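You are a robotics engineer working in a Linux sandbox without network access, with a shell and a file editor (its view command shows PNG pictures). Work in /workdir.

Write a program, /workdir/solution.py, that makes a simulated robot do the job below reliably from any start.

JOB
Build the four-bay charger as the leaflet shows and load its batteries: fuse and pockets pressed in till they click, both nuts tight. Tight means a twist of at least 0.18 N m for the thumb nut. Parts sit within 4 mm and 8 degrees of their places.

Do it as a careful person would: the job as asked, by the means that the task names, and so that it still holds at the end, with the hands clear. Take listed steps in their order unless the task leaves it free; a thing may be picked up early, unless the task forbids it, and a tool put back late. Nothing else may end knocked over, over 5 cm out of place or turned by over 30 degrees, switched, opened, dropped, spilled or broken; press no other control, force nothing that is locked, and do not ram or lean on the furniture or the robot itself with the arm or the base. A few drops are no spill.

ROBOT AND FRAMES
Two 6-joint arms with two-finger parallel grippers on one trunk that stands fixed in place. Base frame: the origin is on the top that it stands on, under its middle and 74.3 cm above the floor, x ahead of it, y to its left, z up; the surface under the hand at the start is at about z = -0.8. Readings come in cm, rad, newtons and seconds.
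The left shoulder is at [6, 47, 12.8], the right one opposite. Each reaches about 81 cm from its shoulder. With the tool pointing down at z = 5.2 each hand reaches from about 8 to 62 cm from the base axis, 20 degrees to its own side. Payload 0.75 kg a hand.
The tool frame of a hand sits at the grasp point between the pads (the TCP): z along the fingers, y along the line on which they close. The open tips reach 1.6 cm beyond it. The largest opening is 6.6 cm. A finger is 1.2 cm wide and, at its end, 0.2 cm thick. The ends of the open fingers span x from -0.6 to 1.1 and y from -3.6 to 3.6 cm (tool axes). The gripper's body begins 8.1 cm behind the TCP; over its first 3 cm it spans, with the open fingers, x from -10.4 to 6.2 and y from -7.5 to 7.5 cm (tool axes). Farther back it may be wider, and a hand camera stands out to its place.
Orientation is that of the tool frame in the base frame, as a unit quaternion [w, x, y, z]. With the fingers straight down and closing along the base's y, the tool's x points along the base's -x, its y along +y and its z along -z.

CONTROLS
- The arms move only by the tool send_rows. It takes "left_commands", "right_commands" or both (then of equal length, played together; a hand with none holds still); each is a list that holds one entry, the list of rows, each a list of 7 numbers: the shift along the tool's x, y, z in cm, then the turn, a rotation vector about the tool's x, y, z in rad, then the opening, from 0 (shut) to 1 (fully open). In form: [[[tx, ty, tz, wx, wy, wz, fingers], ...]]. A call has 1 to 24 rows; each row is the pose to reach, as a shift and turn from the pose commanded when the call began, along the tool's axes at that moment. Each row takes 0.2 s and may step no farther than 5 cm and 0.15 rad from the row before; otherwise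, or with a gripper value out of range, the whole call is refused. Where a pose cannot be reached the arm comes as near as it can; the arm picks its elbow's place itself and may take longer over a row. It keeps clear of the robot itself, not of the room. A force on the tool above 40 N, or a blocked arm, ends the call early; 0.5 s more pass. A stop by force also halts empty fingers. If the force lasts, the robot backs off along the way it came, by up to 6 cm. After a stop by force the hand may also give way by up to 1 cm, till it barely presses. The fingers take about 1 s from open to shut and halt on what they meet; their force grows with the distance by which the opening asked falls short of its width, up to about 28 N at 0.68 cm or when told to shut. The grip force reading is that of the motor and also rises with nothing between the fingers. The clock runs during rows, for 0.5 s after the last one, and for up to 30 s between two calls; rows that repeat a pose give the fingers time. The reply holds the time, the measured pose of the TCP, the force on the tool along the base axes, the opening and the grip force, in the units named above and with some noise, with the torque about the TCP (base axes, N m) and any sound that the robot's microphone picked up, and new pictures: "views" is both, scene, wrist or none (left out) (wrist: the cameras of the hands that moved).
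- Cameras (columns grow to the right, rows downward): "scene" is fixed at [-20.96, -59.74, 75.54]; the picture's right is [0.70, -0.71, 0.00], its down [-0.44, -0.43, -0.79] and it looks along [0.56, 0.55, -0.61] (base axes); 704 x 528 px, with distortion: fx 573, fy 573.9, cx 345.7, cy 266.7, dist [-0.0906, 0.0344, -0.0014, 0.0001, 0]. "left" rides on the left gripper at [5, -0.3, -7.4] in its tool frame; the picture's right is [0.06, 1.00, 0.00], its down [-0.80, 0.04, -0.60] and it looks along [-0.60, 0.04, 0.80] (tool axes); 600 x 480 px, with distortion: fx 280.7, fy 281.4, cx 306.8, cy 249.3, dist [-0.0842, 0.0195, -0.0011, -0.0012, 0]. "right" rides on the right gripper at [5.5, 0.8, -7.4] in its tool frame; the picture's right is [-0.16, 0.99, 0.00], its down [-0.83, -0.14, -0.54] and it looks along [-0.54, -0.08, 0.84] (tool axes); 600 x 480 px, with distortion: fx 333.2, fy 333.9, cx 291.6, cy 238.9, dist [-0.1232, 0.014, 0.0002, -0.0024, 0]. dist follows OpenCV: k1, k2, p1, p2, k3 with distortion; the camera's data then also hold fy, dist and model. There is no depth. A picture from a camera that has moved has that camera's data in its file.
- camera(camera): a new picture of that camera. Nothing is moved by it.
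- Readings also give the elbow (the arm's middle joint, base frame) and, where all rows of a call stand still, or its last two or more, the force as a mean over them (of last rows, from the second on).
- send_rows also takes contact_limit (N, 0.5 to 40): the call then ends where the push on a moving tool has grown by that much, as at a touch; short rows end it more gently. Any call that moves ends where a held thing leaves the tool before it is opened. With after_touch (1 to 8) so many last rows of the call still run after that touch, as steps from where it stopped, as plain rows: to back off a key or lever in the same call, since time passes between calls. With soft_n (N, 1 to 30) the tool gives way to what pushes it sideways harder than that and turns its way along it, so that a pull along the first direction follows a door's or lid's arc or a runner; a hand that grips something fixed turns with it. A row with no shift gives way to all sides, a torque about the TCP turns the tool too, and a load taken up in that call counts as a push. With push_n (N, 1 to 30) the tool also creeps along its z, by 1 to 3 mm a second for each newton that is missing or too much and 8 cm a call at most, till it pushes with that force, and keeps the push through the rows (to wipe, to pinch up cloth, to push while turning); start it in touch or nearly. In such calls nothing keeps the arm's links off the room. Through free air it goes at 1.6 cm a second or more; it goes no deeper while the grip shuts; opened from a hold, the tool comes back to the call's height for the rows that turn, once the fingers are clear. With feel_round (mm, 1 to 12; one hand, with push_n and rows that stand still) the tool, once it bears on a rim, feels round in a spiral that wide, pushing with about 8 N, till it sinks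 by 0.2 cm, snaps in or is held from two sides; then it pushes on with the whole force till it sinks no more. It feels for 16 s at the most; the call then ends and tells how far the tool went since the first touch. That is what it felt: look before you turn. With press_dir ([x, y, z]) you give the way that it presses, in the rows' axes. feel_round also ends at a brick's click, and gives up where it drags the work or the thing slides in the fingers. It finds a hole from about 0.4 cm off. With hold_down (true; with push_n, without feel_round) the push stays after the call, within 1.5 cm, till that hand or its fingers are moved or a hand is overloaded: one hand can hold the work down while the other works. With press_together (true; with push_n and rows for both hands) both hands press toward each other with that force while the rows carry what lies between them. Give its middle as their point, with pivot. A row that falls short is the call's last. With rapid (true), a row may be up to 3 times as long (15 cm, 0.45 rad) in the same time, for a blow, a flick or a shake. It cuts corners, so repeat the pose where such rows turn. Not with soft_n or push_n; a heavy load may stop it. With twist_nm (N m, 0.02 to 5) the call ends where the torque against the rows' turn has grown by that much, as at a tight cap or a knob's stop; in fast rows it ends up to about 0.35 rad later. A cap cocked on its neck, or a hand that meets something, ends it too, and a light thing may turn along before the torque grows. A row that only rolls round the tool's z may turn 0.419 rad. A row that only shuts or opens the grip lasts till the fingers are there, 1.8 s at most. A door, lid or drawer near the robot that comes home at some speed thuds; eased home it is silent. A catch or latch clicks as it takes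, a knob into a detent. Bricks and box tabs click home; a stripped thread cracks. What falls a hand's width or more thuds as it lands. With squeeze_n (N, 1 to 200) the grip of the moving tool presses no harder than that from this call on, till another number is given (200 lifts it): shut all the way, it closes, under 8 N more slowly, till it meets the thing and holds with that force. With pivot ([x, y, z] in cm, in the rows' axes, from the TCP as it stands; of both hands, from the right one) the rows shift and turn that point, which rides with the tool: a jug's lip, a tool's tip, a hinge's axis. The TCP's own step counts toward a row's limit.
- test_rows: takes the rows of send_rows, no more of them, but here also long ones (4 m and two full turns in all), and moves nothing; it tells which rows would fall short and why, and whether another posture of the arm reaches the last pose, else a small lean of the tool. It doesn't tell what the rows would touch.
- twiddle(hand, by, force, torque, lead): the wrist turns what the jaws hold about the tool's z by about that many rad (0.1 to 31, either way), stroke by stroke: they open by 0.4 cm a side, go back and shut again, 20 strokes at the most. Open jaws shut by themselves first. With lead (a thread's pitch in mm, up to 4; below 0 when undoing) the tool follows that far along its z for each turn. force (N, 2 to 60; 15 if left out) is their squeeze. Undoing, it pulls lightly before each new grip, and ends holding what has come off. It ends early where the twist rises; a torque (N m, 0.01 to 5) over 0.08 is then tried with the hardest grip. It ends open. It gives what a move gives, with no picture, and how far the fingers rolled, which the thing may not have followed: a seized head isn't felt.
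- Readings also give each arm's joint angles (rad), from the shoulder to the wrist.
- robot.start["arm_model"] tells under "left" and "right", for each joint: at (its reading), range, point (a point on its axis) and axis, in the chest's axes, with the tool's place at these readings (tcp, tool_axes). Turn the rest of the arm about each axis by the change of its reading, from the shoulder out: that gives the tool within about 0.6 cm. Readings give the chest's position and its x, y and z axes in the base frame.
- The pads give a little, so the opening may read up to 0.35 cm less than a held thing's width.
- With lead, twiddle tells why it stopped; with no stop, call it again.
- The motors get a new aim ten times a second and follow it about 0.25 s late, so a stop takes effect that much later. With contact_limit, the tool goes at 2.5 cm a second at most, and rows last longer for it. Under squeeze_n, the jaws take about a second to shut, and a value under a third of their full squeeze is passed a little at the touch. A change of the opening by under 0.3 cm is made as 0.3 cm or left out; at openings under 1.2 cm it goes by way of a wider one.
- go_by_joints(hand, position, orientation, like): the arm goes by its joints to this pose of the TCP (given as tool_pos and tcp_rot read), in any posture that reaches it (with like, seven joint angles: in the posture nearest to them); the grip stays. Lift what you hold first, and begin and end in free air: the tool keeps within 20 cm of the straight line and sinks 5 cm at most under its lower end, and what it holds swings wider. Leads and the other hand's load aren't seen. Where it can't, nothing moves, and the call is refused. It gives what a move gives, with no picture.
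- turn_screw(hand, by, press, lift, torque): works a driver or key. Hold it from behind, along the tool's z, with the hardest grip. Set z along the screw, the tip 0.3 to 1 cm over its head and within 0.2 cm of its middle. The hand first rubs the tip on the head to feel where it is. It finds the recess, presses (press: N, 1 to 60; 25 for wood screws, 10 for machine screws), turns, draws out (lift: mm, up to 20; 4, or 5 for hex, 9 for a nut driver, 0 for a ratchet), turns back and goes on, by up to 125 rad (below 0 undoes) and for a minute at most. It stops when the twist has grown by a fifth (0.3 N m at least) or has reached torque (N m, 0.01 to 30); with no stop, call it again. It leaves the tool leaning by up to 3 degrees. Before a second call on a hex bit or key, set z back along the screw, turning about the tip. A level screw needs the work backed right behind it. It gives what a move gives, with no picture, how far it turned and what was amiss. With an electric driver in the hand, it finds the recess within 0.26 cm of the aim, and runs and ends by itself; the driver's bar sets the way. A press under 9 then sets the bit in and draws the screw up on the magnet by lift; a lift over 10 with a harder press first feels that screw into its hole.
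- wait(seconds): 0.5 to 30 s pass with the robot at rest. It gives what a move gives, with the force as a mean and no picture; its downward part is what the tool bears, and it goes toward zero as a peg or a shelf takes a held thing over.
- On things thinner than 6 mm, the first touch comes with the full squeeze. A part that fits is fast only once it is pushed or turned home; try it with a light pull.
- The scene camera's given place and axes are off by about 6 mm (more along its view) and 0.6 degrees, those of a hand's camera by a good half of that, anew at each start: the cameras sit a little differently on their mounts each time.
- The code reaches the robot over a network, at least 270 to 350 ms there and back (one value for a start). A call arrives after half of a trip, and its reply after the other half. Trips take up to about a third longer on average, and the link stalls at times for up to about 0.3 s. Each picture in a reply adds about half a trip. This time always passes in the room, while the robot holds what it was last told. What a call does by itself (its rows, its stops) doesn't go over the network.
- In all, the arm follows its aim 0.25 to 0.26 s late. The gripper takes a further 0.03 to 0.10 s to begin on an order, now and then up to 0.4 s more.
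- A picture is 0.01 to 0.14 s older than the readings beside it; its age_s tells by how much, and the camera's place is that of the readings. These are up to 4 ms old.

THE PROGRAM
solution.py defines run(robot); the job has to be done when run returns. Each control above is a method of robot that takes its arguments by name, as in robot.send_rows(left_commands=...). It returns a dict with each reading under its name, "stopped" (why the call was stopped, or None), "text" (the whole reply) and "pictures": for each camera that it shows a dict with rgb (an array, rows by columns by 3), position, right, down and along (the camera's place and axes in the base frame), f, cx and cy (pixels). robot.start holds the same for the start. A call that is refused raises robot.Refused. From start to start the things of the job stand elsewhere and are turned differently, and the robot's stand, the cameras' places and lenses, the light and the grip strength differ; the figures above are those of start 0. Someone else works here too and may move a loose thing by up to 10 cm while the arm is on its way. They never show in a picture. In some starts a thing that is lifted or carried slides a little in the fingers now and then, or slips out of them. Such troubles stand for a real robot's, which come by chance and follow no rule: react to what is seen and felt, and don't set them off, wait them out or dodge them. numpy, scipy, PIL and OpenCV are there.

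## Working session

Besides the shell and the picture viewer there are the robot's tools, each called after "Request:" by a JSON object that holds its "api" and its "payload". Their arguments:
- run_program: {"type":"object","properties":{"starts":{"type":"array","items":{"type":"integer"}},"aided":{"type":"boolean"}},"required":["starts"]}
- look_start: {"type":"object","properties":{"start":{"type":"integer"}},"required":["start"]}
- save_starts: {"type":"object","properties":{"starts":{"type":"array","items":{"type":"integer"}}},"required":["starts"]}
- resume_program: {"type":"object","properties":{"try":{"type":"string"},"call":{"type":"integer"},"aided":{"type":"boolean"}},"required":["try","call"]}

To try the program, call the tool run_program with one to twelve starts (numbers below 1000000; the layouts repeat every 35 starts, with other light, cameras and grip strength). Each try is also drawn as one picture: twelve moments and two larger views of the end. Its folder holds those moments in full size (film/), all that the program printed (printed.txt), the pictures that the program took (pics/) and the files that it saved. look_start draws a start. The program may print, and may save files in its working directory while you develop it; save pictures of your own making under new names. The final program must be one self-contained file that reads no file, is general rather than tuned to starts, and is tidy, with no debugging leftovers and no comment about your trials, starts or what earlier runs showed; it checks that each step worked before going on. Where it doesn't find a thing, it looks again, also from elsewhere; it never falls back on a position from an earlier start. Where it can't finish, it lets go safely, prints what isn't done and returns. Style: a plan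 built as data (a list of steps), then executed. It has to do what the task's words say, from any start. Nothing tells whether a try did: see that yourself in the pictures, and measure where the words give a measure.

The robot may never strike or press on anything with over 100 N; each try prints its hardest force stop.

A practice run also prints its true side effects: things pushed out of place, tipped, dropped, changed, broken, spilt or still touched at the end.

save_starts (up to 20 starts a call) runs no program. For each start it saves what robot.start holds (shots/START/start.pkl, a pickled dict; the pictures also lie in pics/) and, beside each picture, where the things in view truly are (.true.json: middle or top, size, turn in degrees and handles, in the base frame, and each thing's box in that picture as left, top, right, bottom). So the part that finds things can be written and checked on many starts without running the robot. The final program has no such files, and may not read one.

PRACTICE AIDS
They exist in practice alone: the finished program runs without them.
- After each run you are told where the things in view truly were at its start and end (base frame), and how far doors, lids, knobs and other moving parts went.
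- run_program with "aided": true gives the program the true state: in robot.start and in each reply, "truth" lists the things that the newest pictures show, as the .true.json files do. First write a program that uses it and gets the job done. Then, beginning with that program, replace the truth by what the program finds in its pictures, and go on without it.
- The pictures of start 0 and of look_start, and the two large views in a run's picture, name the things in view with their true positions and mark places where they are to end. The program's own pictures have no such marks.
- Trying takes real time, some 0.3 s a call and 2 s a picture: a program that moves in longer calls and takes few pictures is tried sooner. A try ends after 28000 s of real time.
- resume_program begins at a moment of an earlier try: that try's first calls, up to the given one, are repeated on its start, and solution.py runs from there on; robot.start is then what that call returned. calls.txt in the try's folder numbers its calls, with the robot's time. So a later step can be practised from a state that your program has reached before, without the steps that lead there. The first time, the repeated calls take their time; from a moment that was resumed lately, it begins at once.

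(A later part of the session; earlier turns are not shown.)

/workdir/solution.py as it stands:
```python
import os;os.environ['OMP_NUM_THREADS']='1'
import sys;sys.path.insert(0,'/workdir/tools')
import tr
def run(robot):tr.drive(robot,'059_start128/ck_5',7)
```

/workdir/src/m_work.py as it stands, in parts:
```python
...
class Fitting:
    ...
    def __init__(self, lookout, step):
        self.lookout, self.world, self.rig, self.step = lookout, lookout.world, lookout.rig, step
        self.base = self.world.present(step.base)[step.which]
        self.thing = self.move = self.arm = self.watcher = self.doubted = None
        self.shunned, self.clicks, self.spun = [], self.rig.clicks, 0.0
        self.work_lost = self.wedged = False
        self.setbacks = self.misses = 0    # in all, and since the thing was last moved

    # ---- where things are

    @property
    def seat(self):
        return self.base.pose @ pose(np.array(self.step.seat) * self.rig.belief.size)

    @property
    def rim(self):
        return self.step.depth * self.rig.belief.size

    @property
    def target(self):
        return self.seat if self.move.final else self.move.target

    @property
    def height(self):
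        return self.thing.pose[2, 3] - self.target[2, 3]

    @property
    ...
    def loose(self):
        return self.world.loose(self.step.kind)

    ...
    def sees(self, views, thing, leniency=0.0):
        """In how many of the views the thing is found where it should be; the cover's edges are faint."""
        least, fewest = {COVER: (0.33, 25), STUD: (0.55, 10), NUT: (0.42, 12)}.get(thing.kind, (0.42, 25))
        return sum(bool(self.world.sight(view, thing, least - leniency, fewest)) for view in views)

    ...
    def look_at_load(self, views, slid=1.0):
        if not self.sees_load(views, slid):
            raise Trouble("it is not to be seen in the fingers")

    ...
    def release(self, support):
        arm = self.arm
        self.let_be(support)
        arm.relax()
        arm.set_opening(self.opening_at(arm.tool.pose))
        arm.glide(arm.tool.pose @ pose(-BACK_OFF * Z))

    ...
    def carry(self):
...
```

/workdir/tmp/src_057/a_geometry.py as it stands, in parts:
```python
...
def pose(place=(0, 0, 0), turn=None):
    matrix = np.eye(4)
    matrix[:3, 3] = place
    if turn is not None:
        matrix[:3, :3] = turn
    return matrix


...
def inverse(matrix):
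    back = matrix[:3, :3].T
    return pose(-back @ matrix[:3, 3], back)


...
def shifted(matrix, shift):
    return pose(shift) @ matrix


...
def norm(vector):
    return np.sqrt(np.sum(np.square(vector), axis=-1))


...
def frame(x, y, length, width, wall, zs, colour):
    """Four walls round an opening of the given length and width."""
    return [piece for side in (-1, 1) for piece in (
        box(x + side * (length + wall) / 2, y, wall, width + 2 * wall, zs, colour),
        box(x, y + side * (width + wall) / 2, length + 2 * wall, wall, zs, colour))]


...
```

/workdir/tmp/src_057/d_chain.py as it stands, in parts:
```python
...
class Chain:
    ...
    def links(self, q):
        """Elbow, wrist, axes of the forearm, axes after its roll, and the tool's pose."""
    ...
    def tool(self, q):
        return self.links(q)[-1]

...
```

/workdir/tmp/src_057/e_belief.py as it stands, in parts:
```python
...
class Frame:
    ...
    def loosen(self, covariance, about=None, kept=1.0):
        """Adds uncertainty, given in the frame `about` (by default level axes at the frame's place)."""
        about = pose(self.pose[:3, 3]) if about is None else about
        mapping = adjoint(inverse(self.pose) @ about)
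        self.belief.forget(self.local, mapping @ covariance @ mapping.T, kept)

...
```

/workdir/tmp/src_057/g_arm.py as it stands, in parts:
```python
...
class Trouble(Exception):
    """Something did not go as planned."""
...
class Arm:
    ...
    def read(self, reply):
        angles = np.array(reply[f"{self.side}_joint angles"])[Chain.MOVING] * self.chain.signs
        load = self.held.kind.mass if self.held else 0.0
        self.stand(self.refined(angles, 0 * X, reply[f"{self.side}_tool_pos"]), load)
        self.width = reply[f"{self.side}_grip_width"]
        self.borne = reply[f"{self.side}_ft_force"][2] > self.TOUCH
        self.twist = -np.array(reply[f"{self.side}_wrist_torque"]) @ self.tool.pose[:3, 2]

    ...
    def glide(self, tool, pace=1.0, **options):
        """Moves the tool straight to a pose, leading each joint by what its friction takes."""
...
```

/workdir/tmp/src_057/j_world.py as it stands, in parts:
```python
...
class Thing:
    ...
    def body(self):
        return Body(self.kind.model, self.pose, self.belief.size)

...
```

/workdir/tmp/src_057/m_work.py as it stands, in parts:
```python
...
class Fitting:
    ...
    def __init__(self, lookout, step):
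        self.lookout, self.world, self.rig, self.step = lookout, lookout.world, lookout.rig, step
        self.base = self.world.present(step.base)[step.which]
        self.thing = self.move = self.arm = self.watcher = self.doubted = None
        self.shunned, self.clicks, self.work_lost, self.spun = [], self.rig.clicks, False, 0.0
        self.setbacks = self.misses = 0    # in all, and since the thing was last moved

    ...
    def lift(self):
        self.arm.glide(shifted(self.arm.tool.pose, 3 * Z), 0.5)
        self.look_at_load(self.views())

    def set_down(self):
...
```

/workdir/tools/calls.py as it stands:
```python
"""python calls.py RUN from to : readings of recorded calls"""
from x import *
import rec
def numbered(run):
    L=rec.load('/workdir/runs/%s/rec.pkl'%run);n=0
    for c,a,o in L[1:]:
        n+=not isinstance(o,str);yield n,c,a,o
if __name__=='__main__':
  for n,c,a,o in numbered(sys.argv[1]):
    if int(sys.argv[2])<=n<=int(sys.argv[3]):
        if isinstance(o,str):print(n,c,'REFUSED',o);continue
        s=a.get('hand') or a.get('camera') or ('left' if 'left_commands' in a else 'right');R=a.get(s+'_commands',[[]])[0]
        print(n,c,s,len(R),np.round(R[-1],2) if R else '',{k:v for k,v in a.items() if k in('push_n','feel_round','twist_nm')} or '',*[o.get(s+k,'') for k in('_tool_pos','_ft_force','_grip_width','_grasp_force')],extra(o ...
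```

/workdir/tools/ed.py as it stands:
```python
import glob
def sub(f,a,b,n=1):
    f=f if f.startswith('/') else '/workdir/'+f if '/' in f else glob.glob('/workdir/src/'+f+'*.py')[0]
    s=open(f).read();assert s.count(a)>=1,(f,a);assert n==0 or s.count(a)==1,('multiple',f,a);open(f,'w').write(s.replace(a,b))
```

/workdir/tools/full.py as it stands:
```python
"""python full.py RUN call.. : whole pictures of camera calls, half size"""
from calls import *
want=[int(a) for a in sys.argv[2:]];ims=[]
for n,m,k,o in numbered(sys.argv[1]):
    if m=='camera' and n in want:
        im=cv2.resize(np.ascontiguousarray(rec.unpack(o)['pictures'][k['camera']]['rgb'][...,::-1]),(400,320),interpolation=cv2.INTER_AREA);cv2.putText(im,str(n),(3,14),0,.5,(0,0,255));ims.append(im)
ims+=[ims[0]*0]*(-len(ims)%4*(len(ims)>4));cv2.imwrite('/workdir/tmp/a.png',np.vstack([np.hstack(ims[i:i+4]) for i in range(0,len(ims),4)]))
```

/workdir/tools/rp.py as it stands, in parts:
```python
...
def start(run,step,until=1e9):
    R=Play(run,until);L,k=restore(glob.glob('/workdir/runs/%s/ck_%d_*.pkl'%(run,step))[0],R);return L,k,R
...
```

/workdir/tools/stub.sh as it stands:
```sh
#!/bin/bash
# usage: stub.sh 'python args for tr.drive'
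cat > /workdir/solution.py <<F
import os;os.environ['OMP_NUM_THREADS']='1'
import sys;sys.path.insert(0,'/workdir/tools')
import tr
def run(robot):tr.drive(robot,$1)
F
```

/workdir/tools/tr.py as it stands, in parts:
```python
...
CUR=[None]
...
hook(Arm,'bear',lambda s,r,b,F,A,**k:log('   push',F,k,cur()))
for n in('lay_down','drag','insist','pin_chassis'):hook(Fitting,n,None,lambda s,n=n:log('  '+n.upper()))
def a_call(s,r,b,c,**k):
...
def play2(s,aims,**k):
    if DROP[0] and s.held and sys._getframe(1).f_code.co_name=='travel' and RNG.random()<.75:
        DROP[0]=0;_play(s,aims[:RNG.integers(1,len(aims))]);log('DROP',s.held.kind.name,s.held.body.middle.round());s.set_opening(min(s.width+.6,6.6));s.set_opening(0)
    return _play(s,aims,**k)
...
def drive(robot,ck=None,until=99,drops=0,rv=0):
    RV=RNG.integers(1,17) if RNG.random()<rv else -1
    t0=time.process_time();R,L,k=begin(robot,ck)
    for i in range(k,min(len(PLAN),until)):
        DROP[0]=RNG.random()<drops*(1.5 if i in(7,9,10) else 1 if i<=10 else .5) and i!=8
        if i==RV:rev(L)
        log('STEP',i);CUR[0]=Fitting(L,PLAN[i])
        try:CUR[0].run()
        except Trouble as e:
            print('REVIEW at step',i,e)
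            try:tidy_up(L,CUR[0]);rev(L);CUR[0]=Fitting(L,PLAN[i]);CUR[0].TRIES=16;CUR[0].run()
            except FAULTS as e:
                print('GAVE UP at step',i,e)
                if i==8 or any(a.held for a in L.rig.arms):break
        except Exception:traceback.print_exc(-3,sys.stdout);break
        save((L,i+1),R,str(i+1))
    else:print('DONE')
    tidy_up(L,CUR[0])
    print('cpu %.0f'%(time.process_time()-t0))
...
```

View /workdir/tmp/a.png

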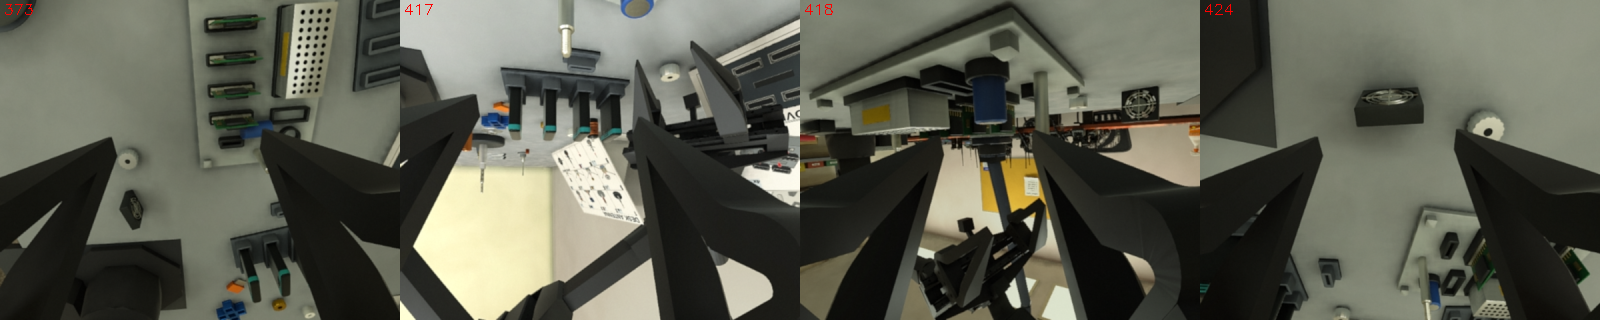

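```bash
cd /workdir/tools; export OMP_NUM_THREADS=1; for k in 170 208 248 290 331 372 414; do python3 calls.py 060_start128 $((k-115)) $((k-115)) | cut -c1-150 | tail -1; done; python3 full.py 060_start128 56 62 258 266;  sed -E 's/ +/ /g' ../runs/060_start128/log.txt | cut -c1-150 | awk '$1>=456 && $1<=500' | grep -v "chassis ok"
```

```text
55 send_rows left 3 [ 0.12 -0.27  0.29  0.01  0.01  0.    0.  ]  [22.93, -2.27, 2.76] [-3.3, 3.3, 9.1] 0.0 25.9 
93 send_rows left 3 [ 0.06  0.11  0.4  -0.01  0.    0.    0.  ]  [31.16, -1.22, 2.46] [-1.3, 1.7, 7.6] 0.0 26.0 
133 send_rows left 3 [-0.1  -0.23  0.33  0.01 -0.   -0.    0.  ]  [23.09, -1.75, 2.63] [-1.8, 4.1, 9.0] 0.0 26.2 
175 send_rows left 3 [-0.13  0.31  0.24 -0.   -0.01  0.01  0.  ]  [21.61, -2.86, 2.18] [-1.5, -2.0, 8.0] 0.0 25.6 
216 send_rows left 3 [-0.1   0.18  0.36 -0.01 -0.01  0.    0.  ]  [20.99, -4.25, 2.8] [-1.1, 3.2, 8.7] 0.0 26.2 
257 send_rows left 3 [ 0.08 -0.13  0.39  0.    0.01  0.    0.  ]  [22.1, -3.55, 2.59] [-3.3, 9.7, 13.0] 0.0 25.9 
299 send_rows left 3 [ 0.08  0.07  0.41 -0.01  0.01  0.    0.  ]  [21.69, -3.6, 2.38] [-1.0, 3.0, 8.5] 0.0 25.4 
 472 work seen in 7 T[-6 2 -7] t0
 488 search 0.57 [ 26. -17. 2.] [ 0. -1. -0.] T[-4 1 0] t94 | 0.56 [ 26. -17. 2.] [-0.5 -0.9 0. ] T[-5 2 0] t94
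 488 CARRY capacitor right final from [ 25. -17.] tilt 31 60 w2.00 cost 7.8
 490 PIN_CHASSIS
 496 dip 0.40 
 497 dip 0.40 
 498 sight r capacitor ok 0.67 n120 s0.7 [-0. -0.4 0.4 -0.1 0.2 -0. ] T[-4 2 -1] t94
 499 settle 0 0.066
```

View /workdir/tmp/a.png

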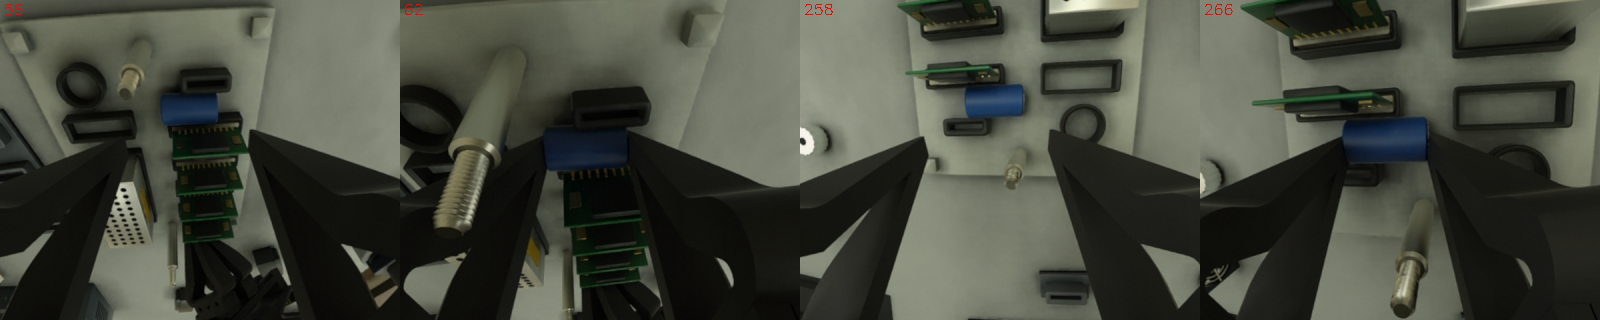

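```bash
cd /workdir; cp tmp/src_057/*.py src/; cd tools; export OMP_NUM_THREADS=1; cat > /tmp/t.py <<'E'
from ed import *
sub('m_','''        self.shunned, self.clicks, self.work_lost, self.spun = [], self.rig.clicks, False, 0.0
''','''        self.shunned, self.clicks, self.spun = [], self.rig.clicks, 0.0
        self.work_lost = self.wedged = False
''')
sub('m_','''    @property
    def hemmed_in(self):''','''    @property
    def lodged(self):
        """Whether the thing lies on the open chassis."""
        place = carry(inverse(self.world.chassis.pose), self.thing.body.middle) / self.rig.belief.size
        inner = self.step.base in (CHASSIS, HOLDER) and self.step.kind is not COVER
        return inner and (np.abs(place) < CHASSIS.halves[0])[:2].all()

    @property
    def hemmed_in(self):''')
sub('m_','''        self.arm.glide(shifted(self.arm.tool.pose, 3 * Z), 0.5)
        self.look_at_load(self.views())
''','''        """A thing that has fallen onto the chassis may be wedged there and take it along; it is then rocked loose."""
        arm, low, lodged, chassis = self.arm, self.arm.tool.pose, self.lodged, self.world.chassis
        if lodged and self.wedged:
            for swing in (0.2, -0.2) * 2:
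                arm.glide(shifted(low, Z) @ pose(PINCH, rot(swing * X)) @ pose(-PINCH))
            chassis.frame.loosen(SHOVED)
        arm.glide(shifted(low, 3 * Z), 0.5)
        views = self.views()
        if lodged and not self.sees(views, chassis, 0.12):
            self.wedged = True
            arm.glide(low, 0.3)
            self.release(chassis.frame)
            raise Trouble("the chassis came up with it")
        self.look_at_load(views)
''')
E
python3 - < /tmp/t.py; sed -i "s/,'insist','pin_chassis')/,'insist')/" tr.py
```

```text
(no output)
```

Request:
{"api": "resume_program", "payload": {"try": "059_start128", "call": 439, "aided": true}}

```text
start 128: the program ran to its end; ended at 1327 s after 159 calls; force stops 0; side effects: none; picture: runs/061_start128/film.png
truly, at the start (base frame, cm): charger chassis middle [28.8, -8.1, 3.6], turned -82.0 degrees; power supply middle [11.0, -5.6, 1.6], turned 105.0 degrees; circuit card middle [41.2, -2.0, 2.5], turned 98.0 degrees; circuit card middle [41.0, -4.1, 2.5], turned 102.0 degrees; circuit card middle [41.7, -7.7, 2.5], turned 102.0 degrees; circuit card middle [42.4, -11.2, 2.5], turned 103.0 degrees; cooling fan middle [10.5, -27.7, 1.9], turned -164.0 degrees; capacitor middle [36.9, -24.7, 1.7], turned 12.0 degrees; charger cover middle [49.2, 25.4, 3.8], turned 4.0 degrees; training pack middle [27.7, -40.5, 4.2], turned 101.0 degrees; training pack middle [32.2, -39.5, 4.2], turned 101.0 degrees; training pack middle [36.7, -38.6, 4.2], turned 101.0 degrees; training pack middle [41.2, -37.7, 4.2], turned 101.0 degrees; fuse middle [27.2, -50.2, 0.4], turned 56.0 degrees; thumb nut middle [44.6, -28.3, 0.7], turned -95.0 degrees; thumb nut middle [11.0, -20.3,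 0.7], turned 172.0 degrees
truly, at the end (base frame, cm): charger chassis middle [28.5, -9.4, 3.6], turned -82.0 degrees; power supply middle [31.8, -6.1, 2.4], turned 98.0 degrees; circuit card middle [24.3, -3.9, 2.7], turned 98.0 degrees; circuit card middle [25.6, -13.4, 2.7], turned 98.0 degrees; circuit card middle [25.1, -10.3, 2.7], turned 98.0 degrees; circuit card middle [24.7, -7.1, 2.7], turned 98.0 degrees; cooling fan middle [32.7, -12.9, 2.7], turned 98.0 degrees; capacitor middle [33.4, -15.7, 2.5], turned 80.0 degrees; charger cover middle [49.2, 25.4, 3.8], turned 4.0 degrees; training pack middle [27.7, -40.5, 4.2], turned 101.0 degrees; training pack middle [32.2, -39.5, 4.2], turned 101.0 degrees; training pack middle [36.7, -38.6, 4.2], turned 101.0 degrees; training pack middle [41.2, -37.7, 4.2], turned 101.0 degrees; fuse middle [27.2, -50.2, 0.4], turned 56.0 degrees; thumb nut middle [44.6, -28.3, 0.7], turned -95.0 degrees; thumb nut middle [11.0, -20.3, 0.7], turned 172.0 degrees
115 The capacitor: no grip brings it to its seat.
127 The capacitor: the chassis came up with it.
143 The capacitor: no grip brings it to its seat.
DONE
cpu 38
```

```bash
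cd /workdir; sed -E 's/ +/ /g' runs/061_start128/log.txt | cut -c1-150 | grep -v "sight . chassis ok 0.[5-9]" | head -50
```

```text
 115 STEP 5
 115 !! The capacitor: no grip brings it to its seat.
 115 CARRY capacitor right via [ 18. -20.] from [ 25. -14.] tilt 8 7 w3.49 cost 13.9
 117 sight r capacitor ok 0.57 n145 s0.6 [ 0.1 0.2 -0.7 0.1 -1.3 0. ] T[-5 0 0] t92
 118 settle 0 0.108
 121 grasp [-1.3 -0. -0.4 0. 0.1 -0. ] w3.42
 122 z 4.56 [ 2.6 4.1 -18.9] [ 4.2 -0.5 3.9]
 123 sight r chassis FAIL 0.10 n346 s1.6 [0. 0. 0. 0. 0. 0.] T[ -1 7 -17] t5
 124 release [-78.7 9.3 30.4 3.1 -98.3 1.7] F[ -6 -14 21] w3.38
 127 !! The capacitor: the chassis came up with it.
 143 work seen in 7 T[-5 2 -7] t0
 143 !! The capacitor: no grip brings it to its seat.
 161 search 0.72 [ 26. -15. 2.] [-0.9 0.5 -0. ] T[-4 1 -1] t93 | 0.71 [ 26. -15. 2.] [-0.5 -0.9 -0. ] T[-4 1 0] t93
 161 CARRY capacitor right via [ 19. -23.] from [ 25. -15.] tilt 8 23 w3.49 cost 13.8
 164 sight r capacitor ok 0.53 n142 s0.6 [-0. 0.6 -0.2 0.6 -0.3 0. ] T[-4 1 0] t93
 165 settle 0 0.103
 168 grasp [ 0.7 0. 0.5 -0. 0.1 -0. ] w3.42
 173 z 6.01 [-2.5 -3.3 -1.6] [3.7 0.1 3.5]
 174 sight r capacitor ok 0.59 n215 s2.0 [ 2.5 -0.8 0.2 1.6 0.3 1.9] T[-4 1 1] t91
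 178 sight r capacitor ok 0.75 n235 s2.4 [ 2.6 -0.9 -0. -0.1 1.1 0.2] T[-4 1 0] t90
 182 dip 0.12 [-0.2 -0.5 0.5 -0.1 -0. -0.3] F[-3 -2 12] w3.38
 182 release [-0.2 -0.5 0.5 -0.1 -0. -0.3] F[-3 -2 12] w3.38
 185 CARRY capacitor right final from [ 19. -23.] tilt 45 45 w2.00 cost 5.7
 187 sight r capacitor ok 0.61 n159 s1.1 [-2. 0.7 -0.1 0.8 1.5 -0. ] T[-4 0 0] t90
 188 settle 0 0.107
 191 grasp [-0.7 -0. 0.5 -0. 0.1 0. ] w1.84
 192 z 4.65 [-0.7 0.1 -3.6] [ 2.8 -1.5 3.7]
 193 sight r capacitor ok 0.74 n153 s0.8 [ 0. 0.9 -0. 1.8 -0.8 0. ] T[-5 0 0] t90
 198 sight r capacitor ok 0.77 n222 s0.6 [-0.1 -0.1 0. -1.1 0.6 -0.1] T[-6 2 1] t1
 202 sight l chassis FAIL 0.00 n0 s0.0 [0. 0. 0. 0. 0. 0.] T[-5 1 -6] t0
 202 sight l capacitor ok 0.69 n172 s1.3 [ 1. 1.6 0.3 2.4 -1.4 -0.1] T[-4 2 3] t1
 204 settle 1 0.076
 206 sight l chassis FAIL 0.00 n0 s0.0 [0. 0. 0. 0. 0. 0.] T[-5 1 -6] t0
 206 sight l capacitor ok 0.58 n99 s1.4 [ 0.3 0.5 -0.2 -0.7 0.4 0. ] T[-4 2 2] t3
 206 sight r capacitor ok 0.73 n223 s1.8 [-0.8 -1.2 0.2 -1. 0.7 -0.1] T[-5 2 2] t3
 211 settle 5 0.003
 212 dip 1.17 [-0.2 -0.4 3.9 -0.5 0. -0.1] F[-1 0 2] w1.84
 214 sight l chassis FAIL 0.00 n0 s0.0 [0. 0. 0. 0. 0. 0.] T[-6 1 -6] t0
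 214 sight l capacitor FAIL 0.31 n36 s1.3 [0. 0. 0. 0. 0. 0.] T[-6 2 2] t2
 214 sight r capacitor ok 0.78 n166 s0.6 [-0.4 -0.5 -0. -0.6 0.4 0. ] T[-6 2 2] t2
 214 insert [-0.2 -0.9 3.9 -1.2 0.4 -0.1] F[-1 0 2] w1.84
 215 lower [-0.6 -0.2 0.4 -0.3 0.1 -0. ] F[ 6 4 -2] w1.84
 215 release [-0.6 -0.2 0.4 -0.3 0.1 -0. ] F[ 6 4 -2] w1.84
 220 sight l chassis FAIL 0.00 n0 s0.0 [0. 0. 0. 0. 0. 0.] T[-6 2 -6] t0
 220 sight l capacitor FAIL 0.32 n23 s0.4 [0. 0. 0. 0. 0. 0.] T[-6 2 2] t0
 220 sight r capacitor ok 0.69 n172 s0.7 [ 0.2 -0.6 -0.1 -0.6 0.6 -0.3] T[-6 2 2] t0
 239 study True [ 0. -0.3 -0.9 0. 0.7 0.5] F[0 1 1] w6.59 T[-6 2 1] t0
 239 check [ 0. -0.3 -0.9 0. 0.7 0.5] F[0 1 1] w6.59
 239 STEP 6
 239 CARRY fan right final from [ 10. -28.] tilt 1 0 w4.00 cost 3.0
```

```bash
cd /workdir/tools; python3 - <<'E'
s=open('tr.py').read()
s=s.replace("DROP[0]=0;_play(s,aims[:RNG.integers(1,len(aims))])","DROP[0]=0;_play(s,aims[:RNG.integers(max(1,len(aims)//2),len(aims)+1)])")
s=s.replace("and RNG.random()<.75:","and RNG.random()<(.8 if norm((s.chain.tool(aims[-1])[:3,3]-CUR[0].seat[:3,3])[:2])<6 else .1):")
s=s.replace("drops*(1.5 if i in(7,9,10) else 1 if i<=10 else .5) and i!=8","drops*(.6 if i<4 or i==8 else 1.3 if i<8 else .8)")
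open('tr.py','w').write(s)
E
./stub.sh "None,99,0.2"; cp -r ../src ../tmp/src_062
```

```text
(no output)
```

Request:
{"api": "run_program", "payload": {"starts": [90,91,93,94,95,96,97,98,99,100,101,102], "aided": true}}

```text
start 90: the simulator could not run this start; take another

start 91: the simulator could not run this start; take another

start 93: the simulator could not run this start; take another

start 94: the simulator could not run this start; take another

start 95: the simulator could not run this start; take another

start 96: the simulator could not run this start; take another

start 97: the simulator could not run this start; take another

start 98: the simulator could not run this start; take another

start 99: the simulator could not run this start; take another

start 100: the simulator could not run this start; take another

start 101: the simulator could not run this start; take another

start 102: the simulator could not run this start; take another
```

```bash
df -h /workdir /tmp; du -sh /workdir/runs /workdir/tmp; free -m; ls /workdir/runs | tail -5; ls -la /workdir/runs/062_start90 2>/dev/null | head; ps aux --sort=-rss | head -8 | cut -c1-160
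```

```text
Filesystem      Size  Used Avail Use% Mounted on
/dev/vda        252G   47G   36G  57% /
/dev/vda        252G   47G   36G  57% /
44G	/workdir/runs
569M	/workdir/tmp
               total        used        free      shared  buff/cache   available
Mem:            3984         426        3274          13         579        3557
Swap:              0           0           0
062_start95
062_start96
062_start97
062_start98
062_start99
total 26444
drwxr-xr-x   4 agent agent     4096 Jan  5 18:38 .
drwxr-xr-x 205 agent agent     4096 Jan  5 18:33 ..
drwxr-xr-x   2 agent agent     4096 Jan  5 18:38 .link
-rw-r--r--   1 agent agent  7564925 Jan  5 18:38 ck_0_98.pkl
-rw-r--r--   1 agent agent      783 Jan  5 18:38 log.txt
-rw-r--r--   1 agent agent    88026 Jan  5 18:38 o_0100_l_card.jpg
-rw-r--r--   1 agent agent    86174 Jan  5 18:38 o_0106_l_card.jpg
-rw-r--r--   1 agent agent    80793 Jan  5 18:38 o_0108_l_card.jpg
-rw-r--r--   1 agent agent    87760 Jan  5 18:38 o_0108_l_chas.jpg
USER       PID %CPU %MEM    VSZ   RSS TTY      STAT START   TIME COMMAND
root         1  0.5  0.3  69184 15764 ?        S<Ll Jan04   9:56 /process_api --firecracker-init --addr 0.0.0.0:2024 --max-ws-buffer-size 32768 --block-local-co
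agent      450  0.0  0.1   6144  5124 ?        Ss   Jan04   0:01 bash /dev/fd/3
agent    20821  0.0  0.1   7112  4208 ?        R    18:41   0:00 ps aux --sort=-rss
agent    20810  0.0  0.0   6144  3396 ?        S    18:41   0:00 bash /dev/fd/3
agent    20823  0.0  0.0   7696  3360 ?        S    18:41   0:00 cut -c1-160
agent    20822  0.0  0.0   7696  3204 ?        S    18:41   0:00 head -8
```

```bash
cd /workdir/runs; for d in 062_*; do echo $d $(ls $d | wc -l) $(tail -1 $d/log.txt 2>/dev/null | cut -c1-60) $(tail -c 200 $d/printed.txt 2>/dev/null); done; du -sh 056_start60/* | sort -h | tail -4
```

```text
062_start100 9 112 sight r card ok 0.61 n358 s0.8 [-0.2 -0.2 0.3 0.5
062_start101 8 99 settle 0 0.075
062_start102 7 96 CARRY card right final from [43. -1.] tilt 15 15 w0.79
062_start90 13 110 sight r card ok 0.68 n223 s1.1 [-0. -0.2 1. 0.5
062_start91 9 111 sight r card ok 0.67 n387 s0.4 [-0.2 -0.1 0.6 0.5
062_start93 7 97 CARRY card right final from [41. -2.] tilt 7 8 w0.80 co
062_start94 7 97 CARRY card right final from [47. -7.] tilt 8 8 w0.82 co
062_start95 7 97 CARRY card right final from [47. -7.] tilt 7 7 w0.83 co
062_start96 10 127 CARRY card left via [28. 39.] from [43. 8.] tilt 37 53 22 One view is left out: the left arm was held up on its way (None). 112 The card: it slipped in the fingers.
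062_start97 28 136 sight r card ok 0.70 n408 s0.7 [-0.6 -0.8 0.3 -1.7
062_start98 7 100 CARRY card right final from [43. -2.] tilt 8 8 w0.85 co
062_start99 7 98 CARRY card left final from [39. 2.] tilt 0 0 w0.17 cos
15M	056_start60/ck_hunt_271.pkl
15M	056_start60/ck_hunt_527.pkl
115M	056_start60/pics
123M	056_start60/rec.pkl
```

```bash
cd /workdir/tools; export OMP_NUM_THREADS=1; python3 calls.py 062_start96 18 26 | cut -c1-260; head -5 ../runs/062_start96/log.txt | cut -c1-150; cat calls.py | head -30
```

```text
18 camera left 0       
19 send_rows left 9 [ -5.25 -19.43  -9.34   0.48  -0.03  -0.87   1.  ]  [40.82, 43.23, 30.49] [5.4, -0.8, 2.3] 6.6 0.1 
20 send_rows left 5 [ 3.37 -4.95  5.04  0.2   0.01 -0.35  1.  ]  [41.05, 49.85, 26.83] [0.8, 0.5, 2.2] 6.6 0.1 
21 camera left 0       
22 send_rows left 12 [-12.74 -28.14   0.13  -0.07  -0.02  -0.27   1.  ]  [10.36, 51.67, 23.35] [1.5, 0.1, 3.0] 6.6 0.0 
23 go_by_joints left 0   [10.31, 51.71, 23.32] [-1.1, 0.0, -2.5] 6.6 0.1 
24 send_rows left 24 [ 3.13 11.6   2.16  0.01 -0.46 -2.97  1.  ]  [22.41, 52.57, 23.31] [-1.9, -1.2, -2.6] 6.6 0.0 
25 send_rows left 17 [-5.33 -4.55  3.19  0.21  0.13 -2.08  1.  ]  [29.23, 55.89, 23.61] [-2.6, -1.8, -2.3] 6.6 0.1 
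26 camera left 0       
  22 !! One view is left out: the left arm was held up on its way (None).
  96   search 
  96   search 
  96   search 
  96 size 0.945 missing []
"""python calls.py RUN from to : readings of recorded calls"""
from x import *
import rec
def numbered(run):
    L=rec.load('/workdir/runs/%s/rec.pkl'%run);n=0
    for c,a,o in L[1:]:
        n+=not isinstance(o,str);yield n,c,a,o
if __name__=='__main__':
  for n,c,a,o in numbered(sys.argv[1]):
    if int(sys.argv[2])<=n<=int(sys.argv[3]):
        if isinstance(o,str):print(n,c,'REFUSED',o);continue
        s=a.get('hand') or a.get('camera') or ('left' if 'left_commands' in a else 'right');R=a.get(s+'_commands',[[]])[0]
        print(n,c,s,len(R),np.round(R[-1],2) if R else '',{k:v for k,v in a.items() if k in('push_n','feel_round','twist_nm')} or '',*[o.get(s+k,'') for k in('_tool_pos','_ft_force','_grip_width','_grasp_force')],extra(o)[:300] if c!='camera' else '')
```

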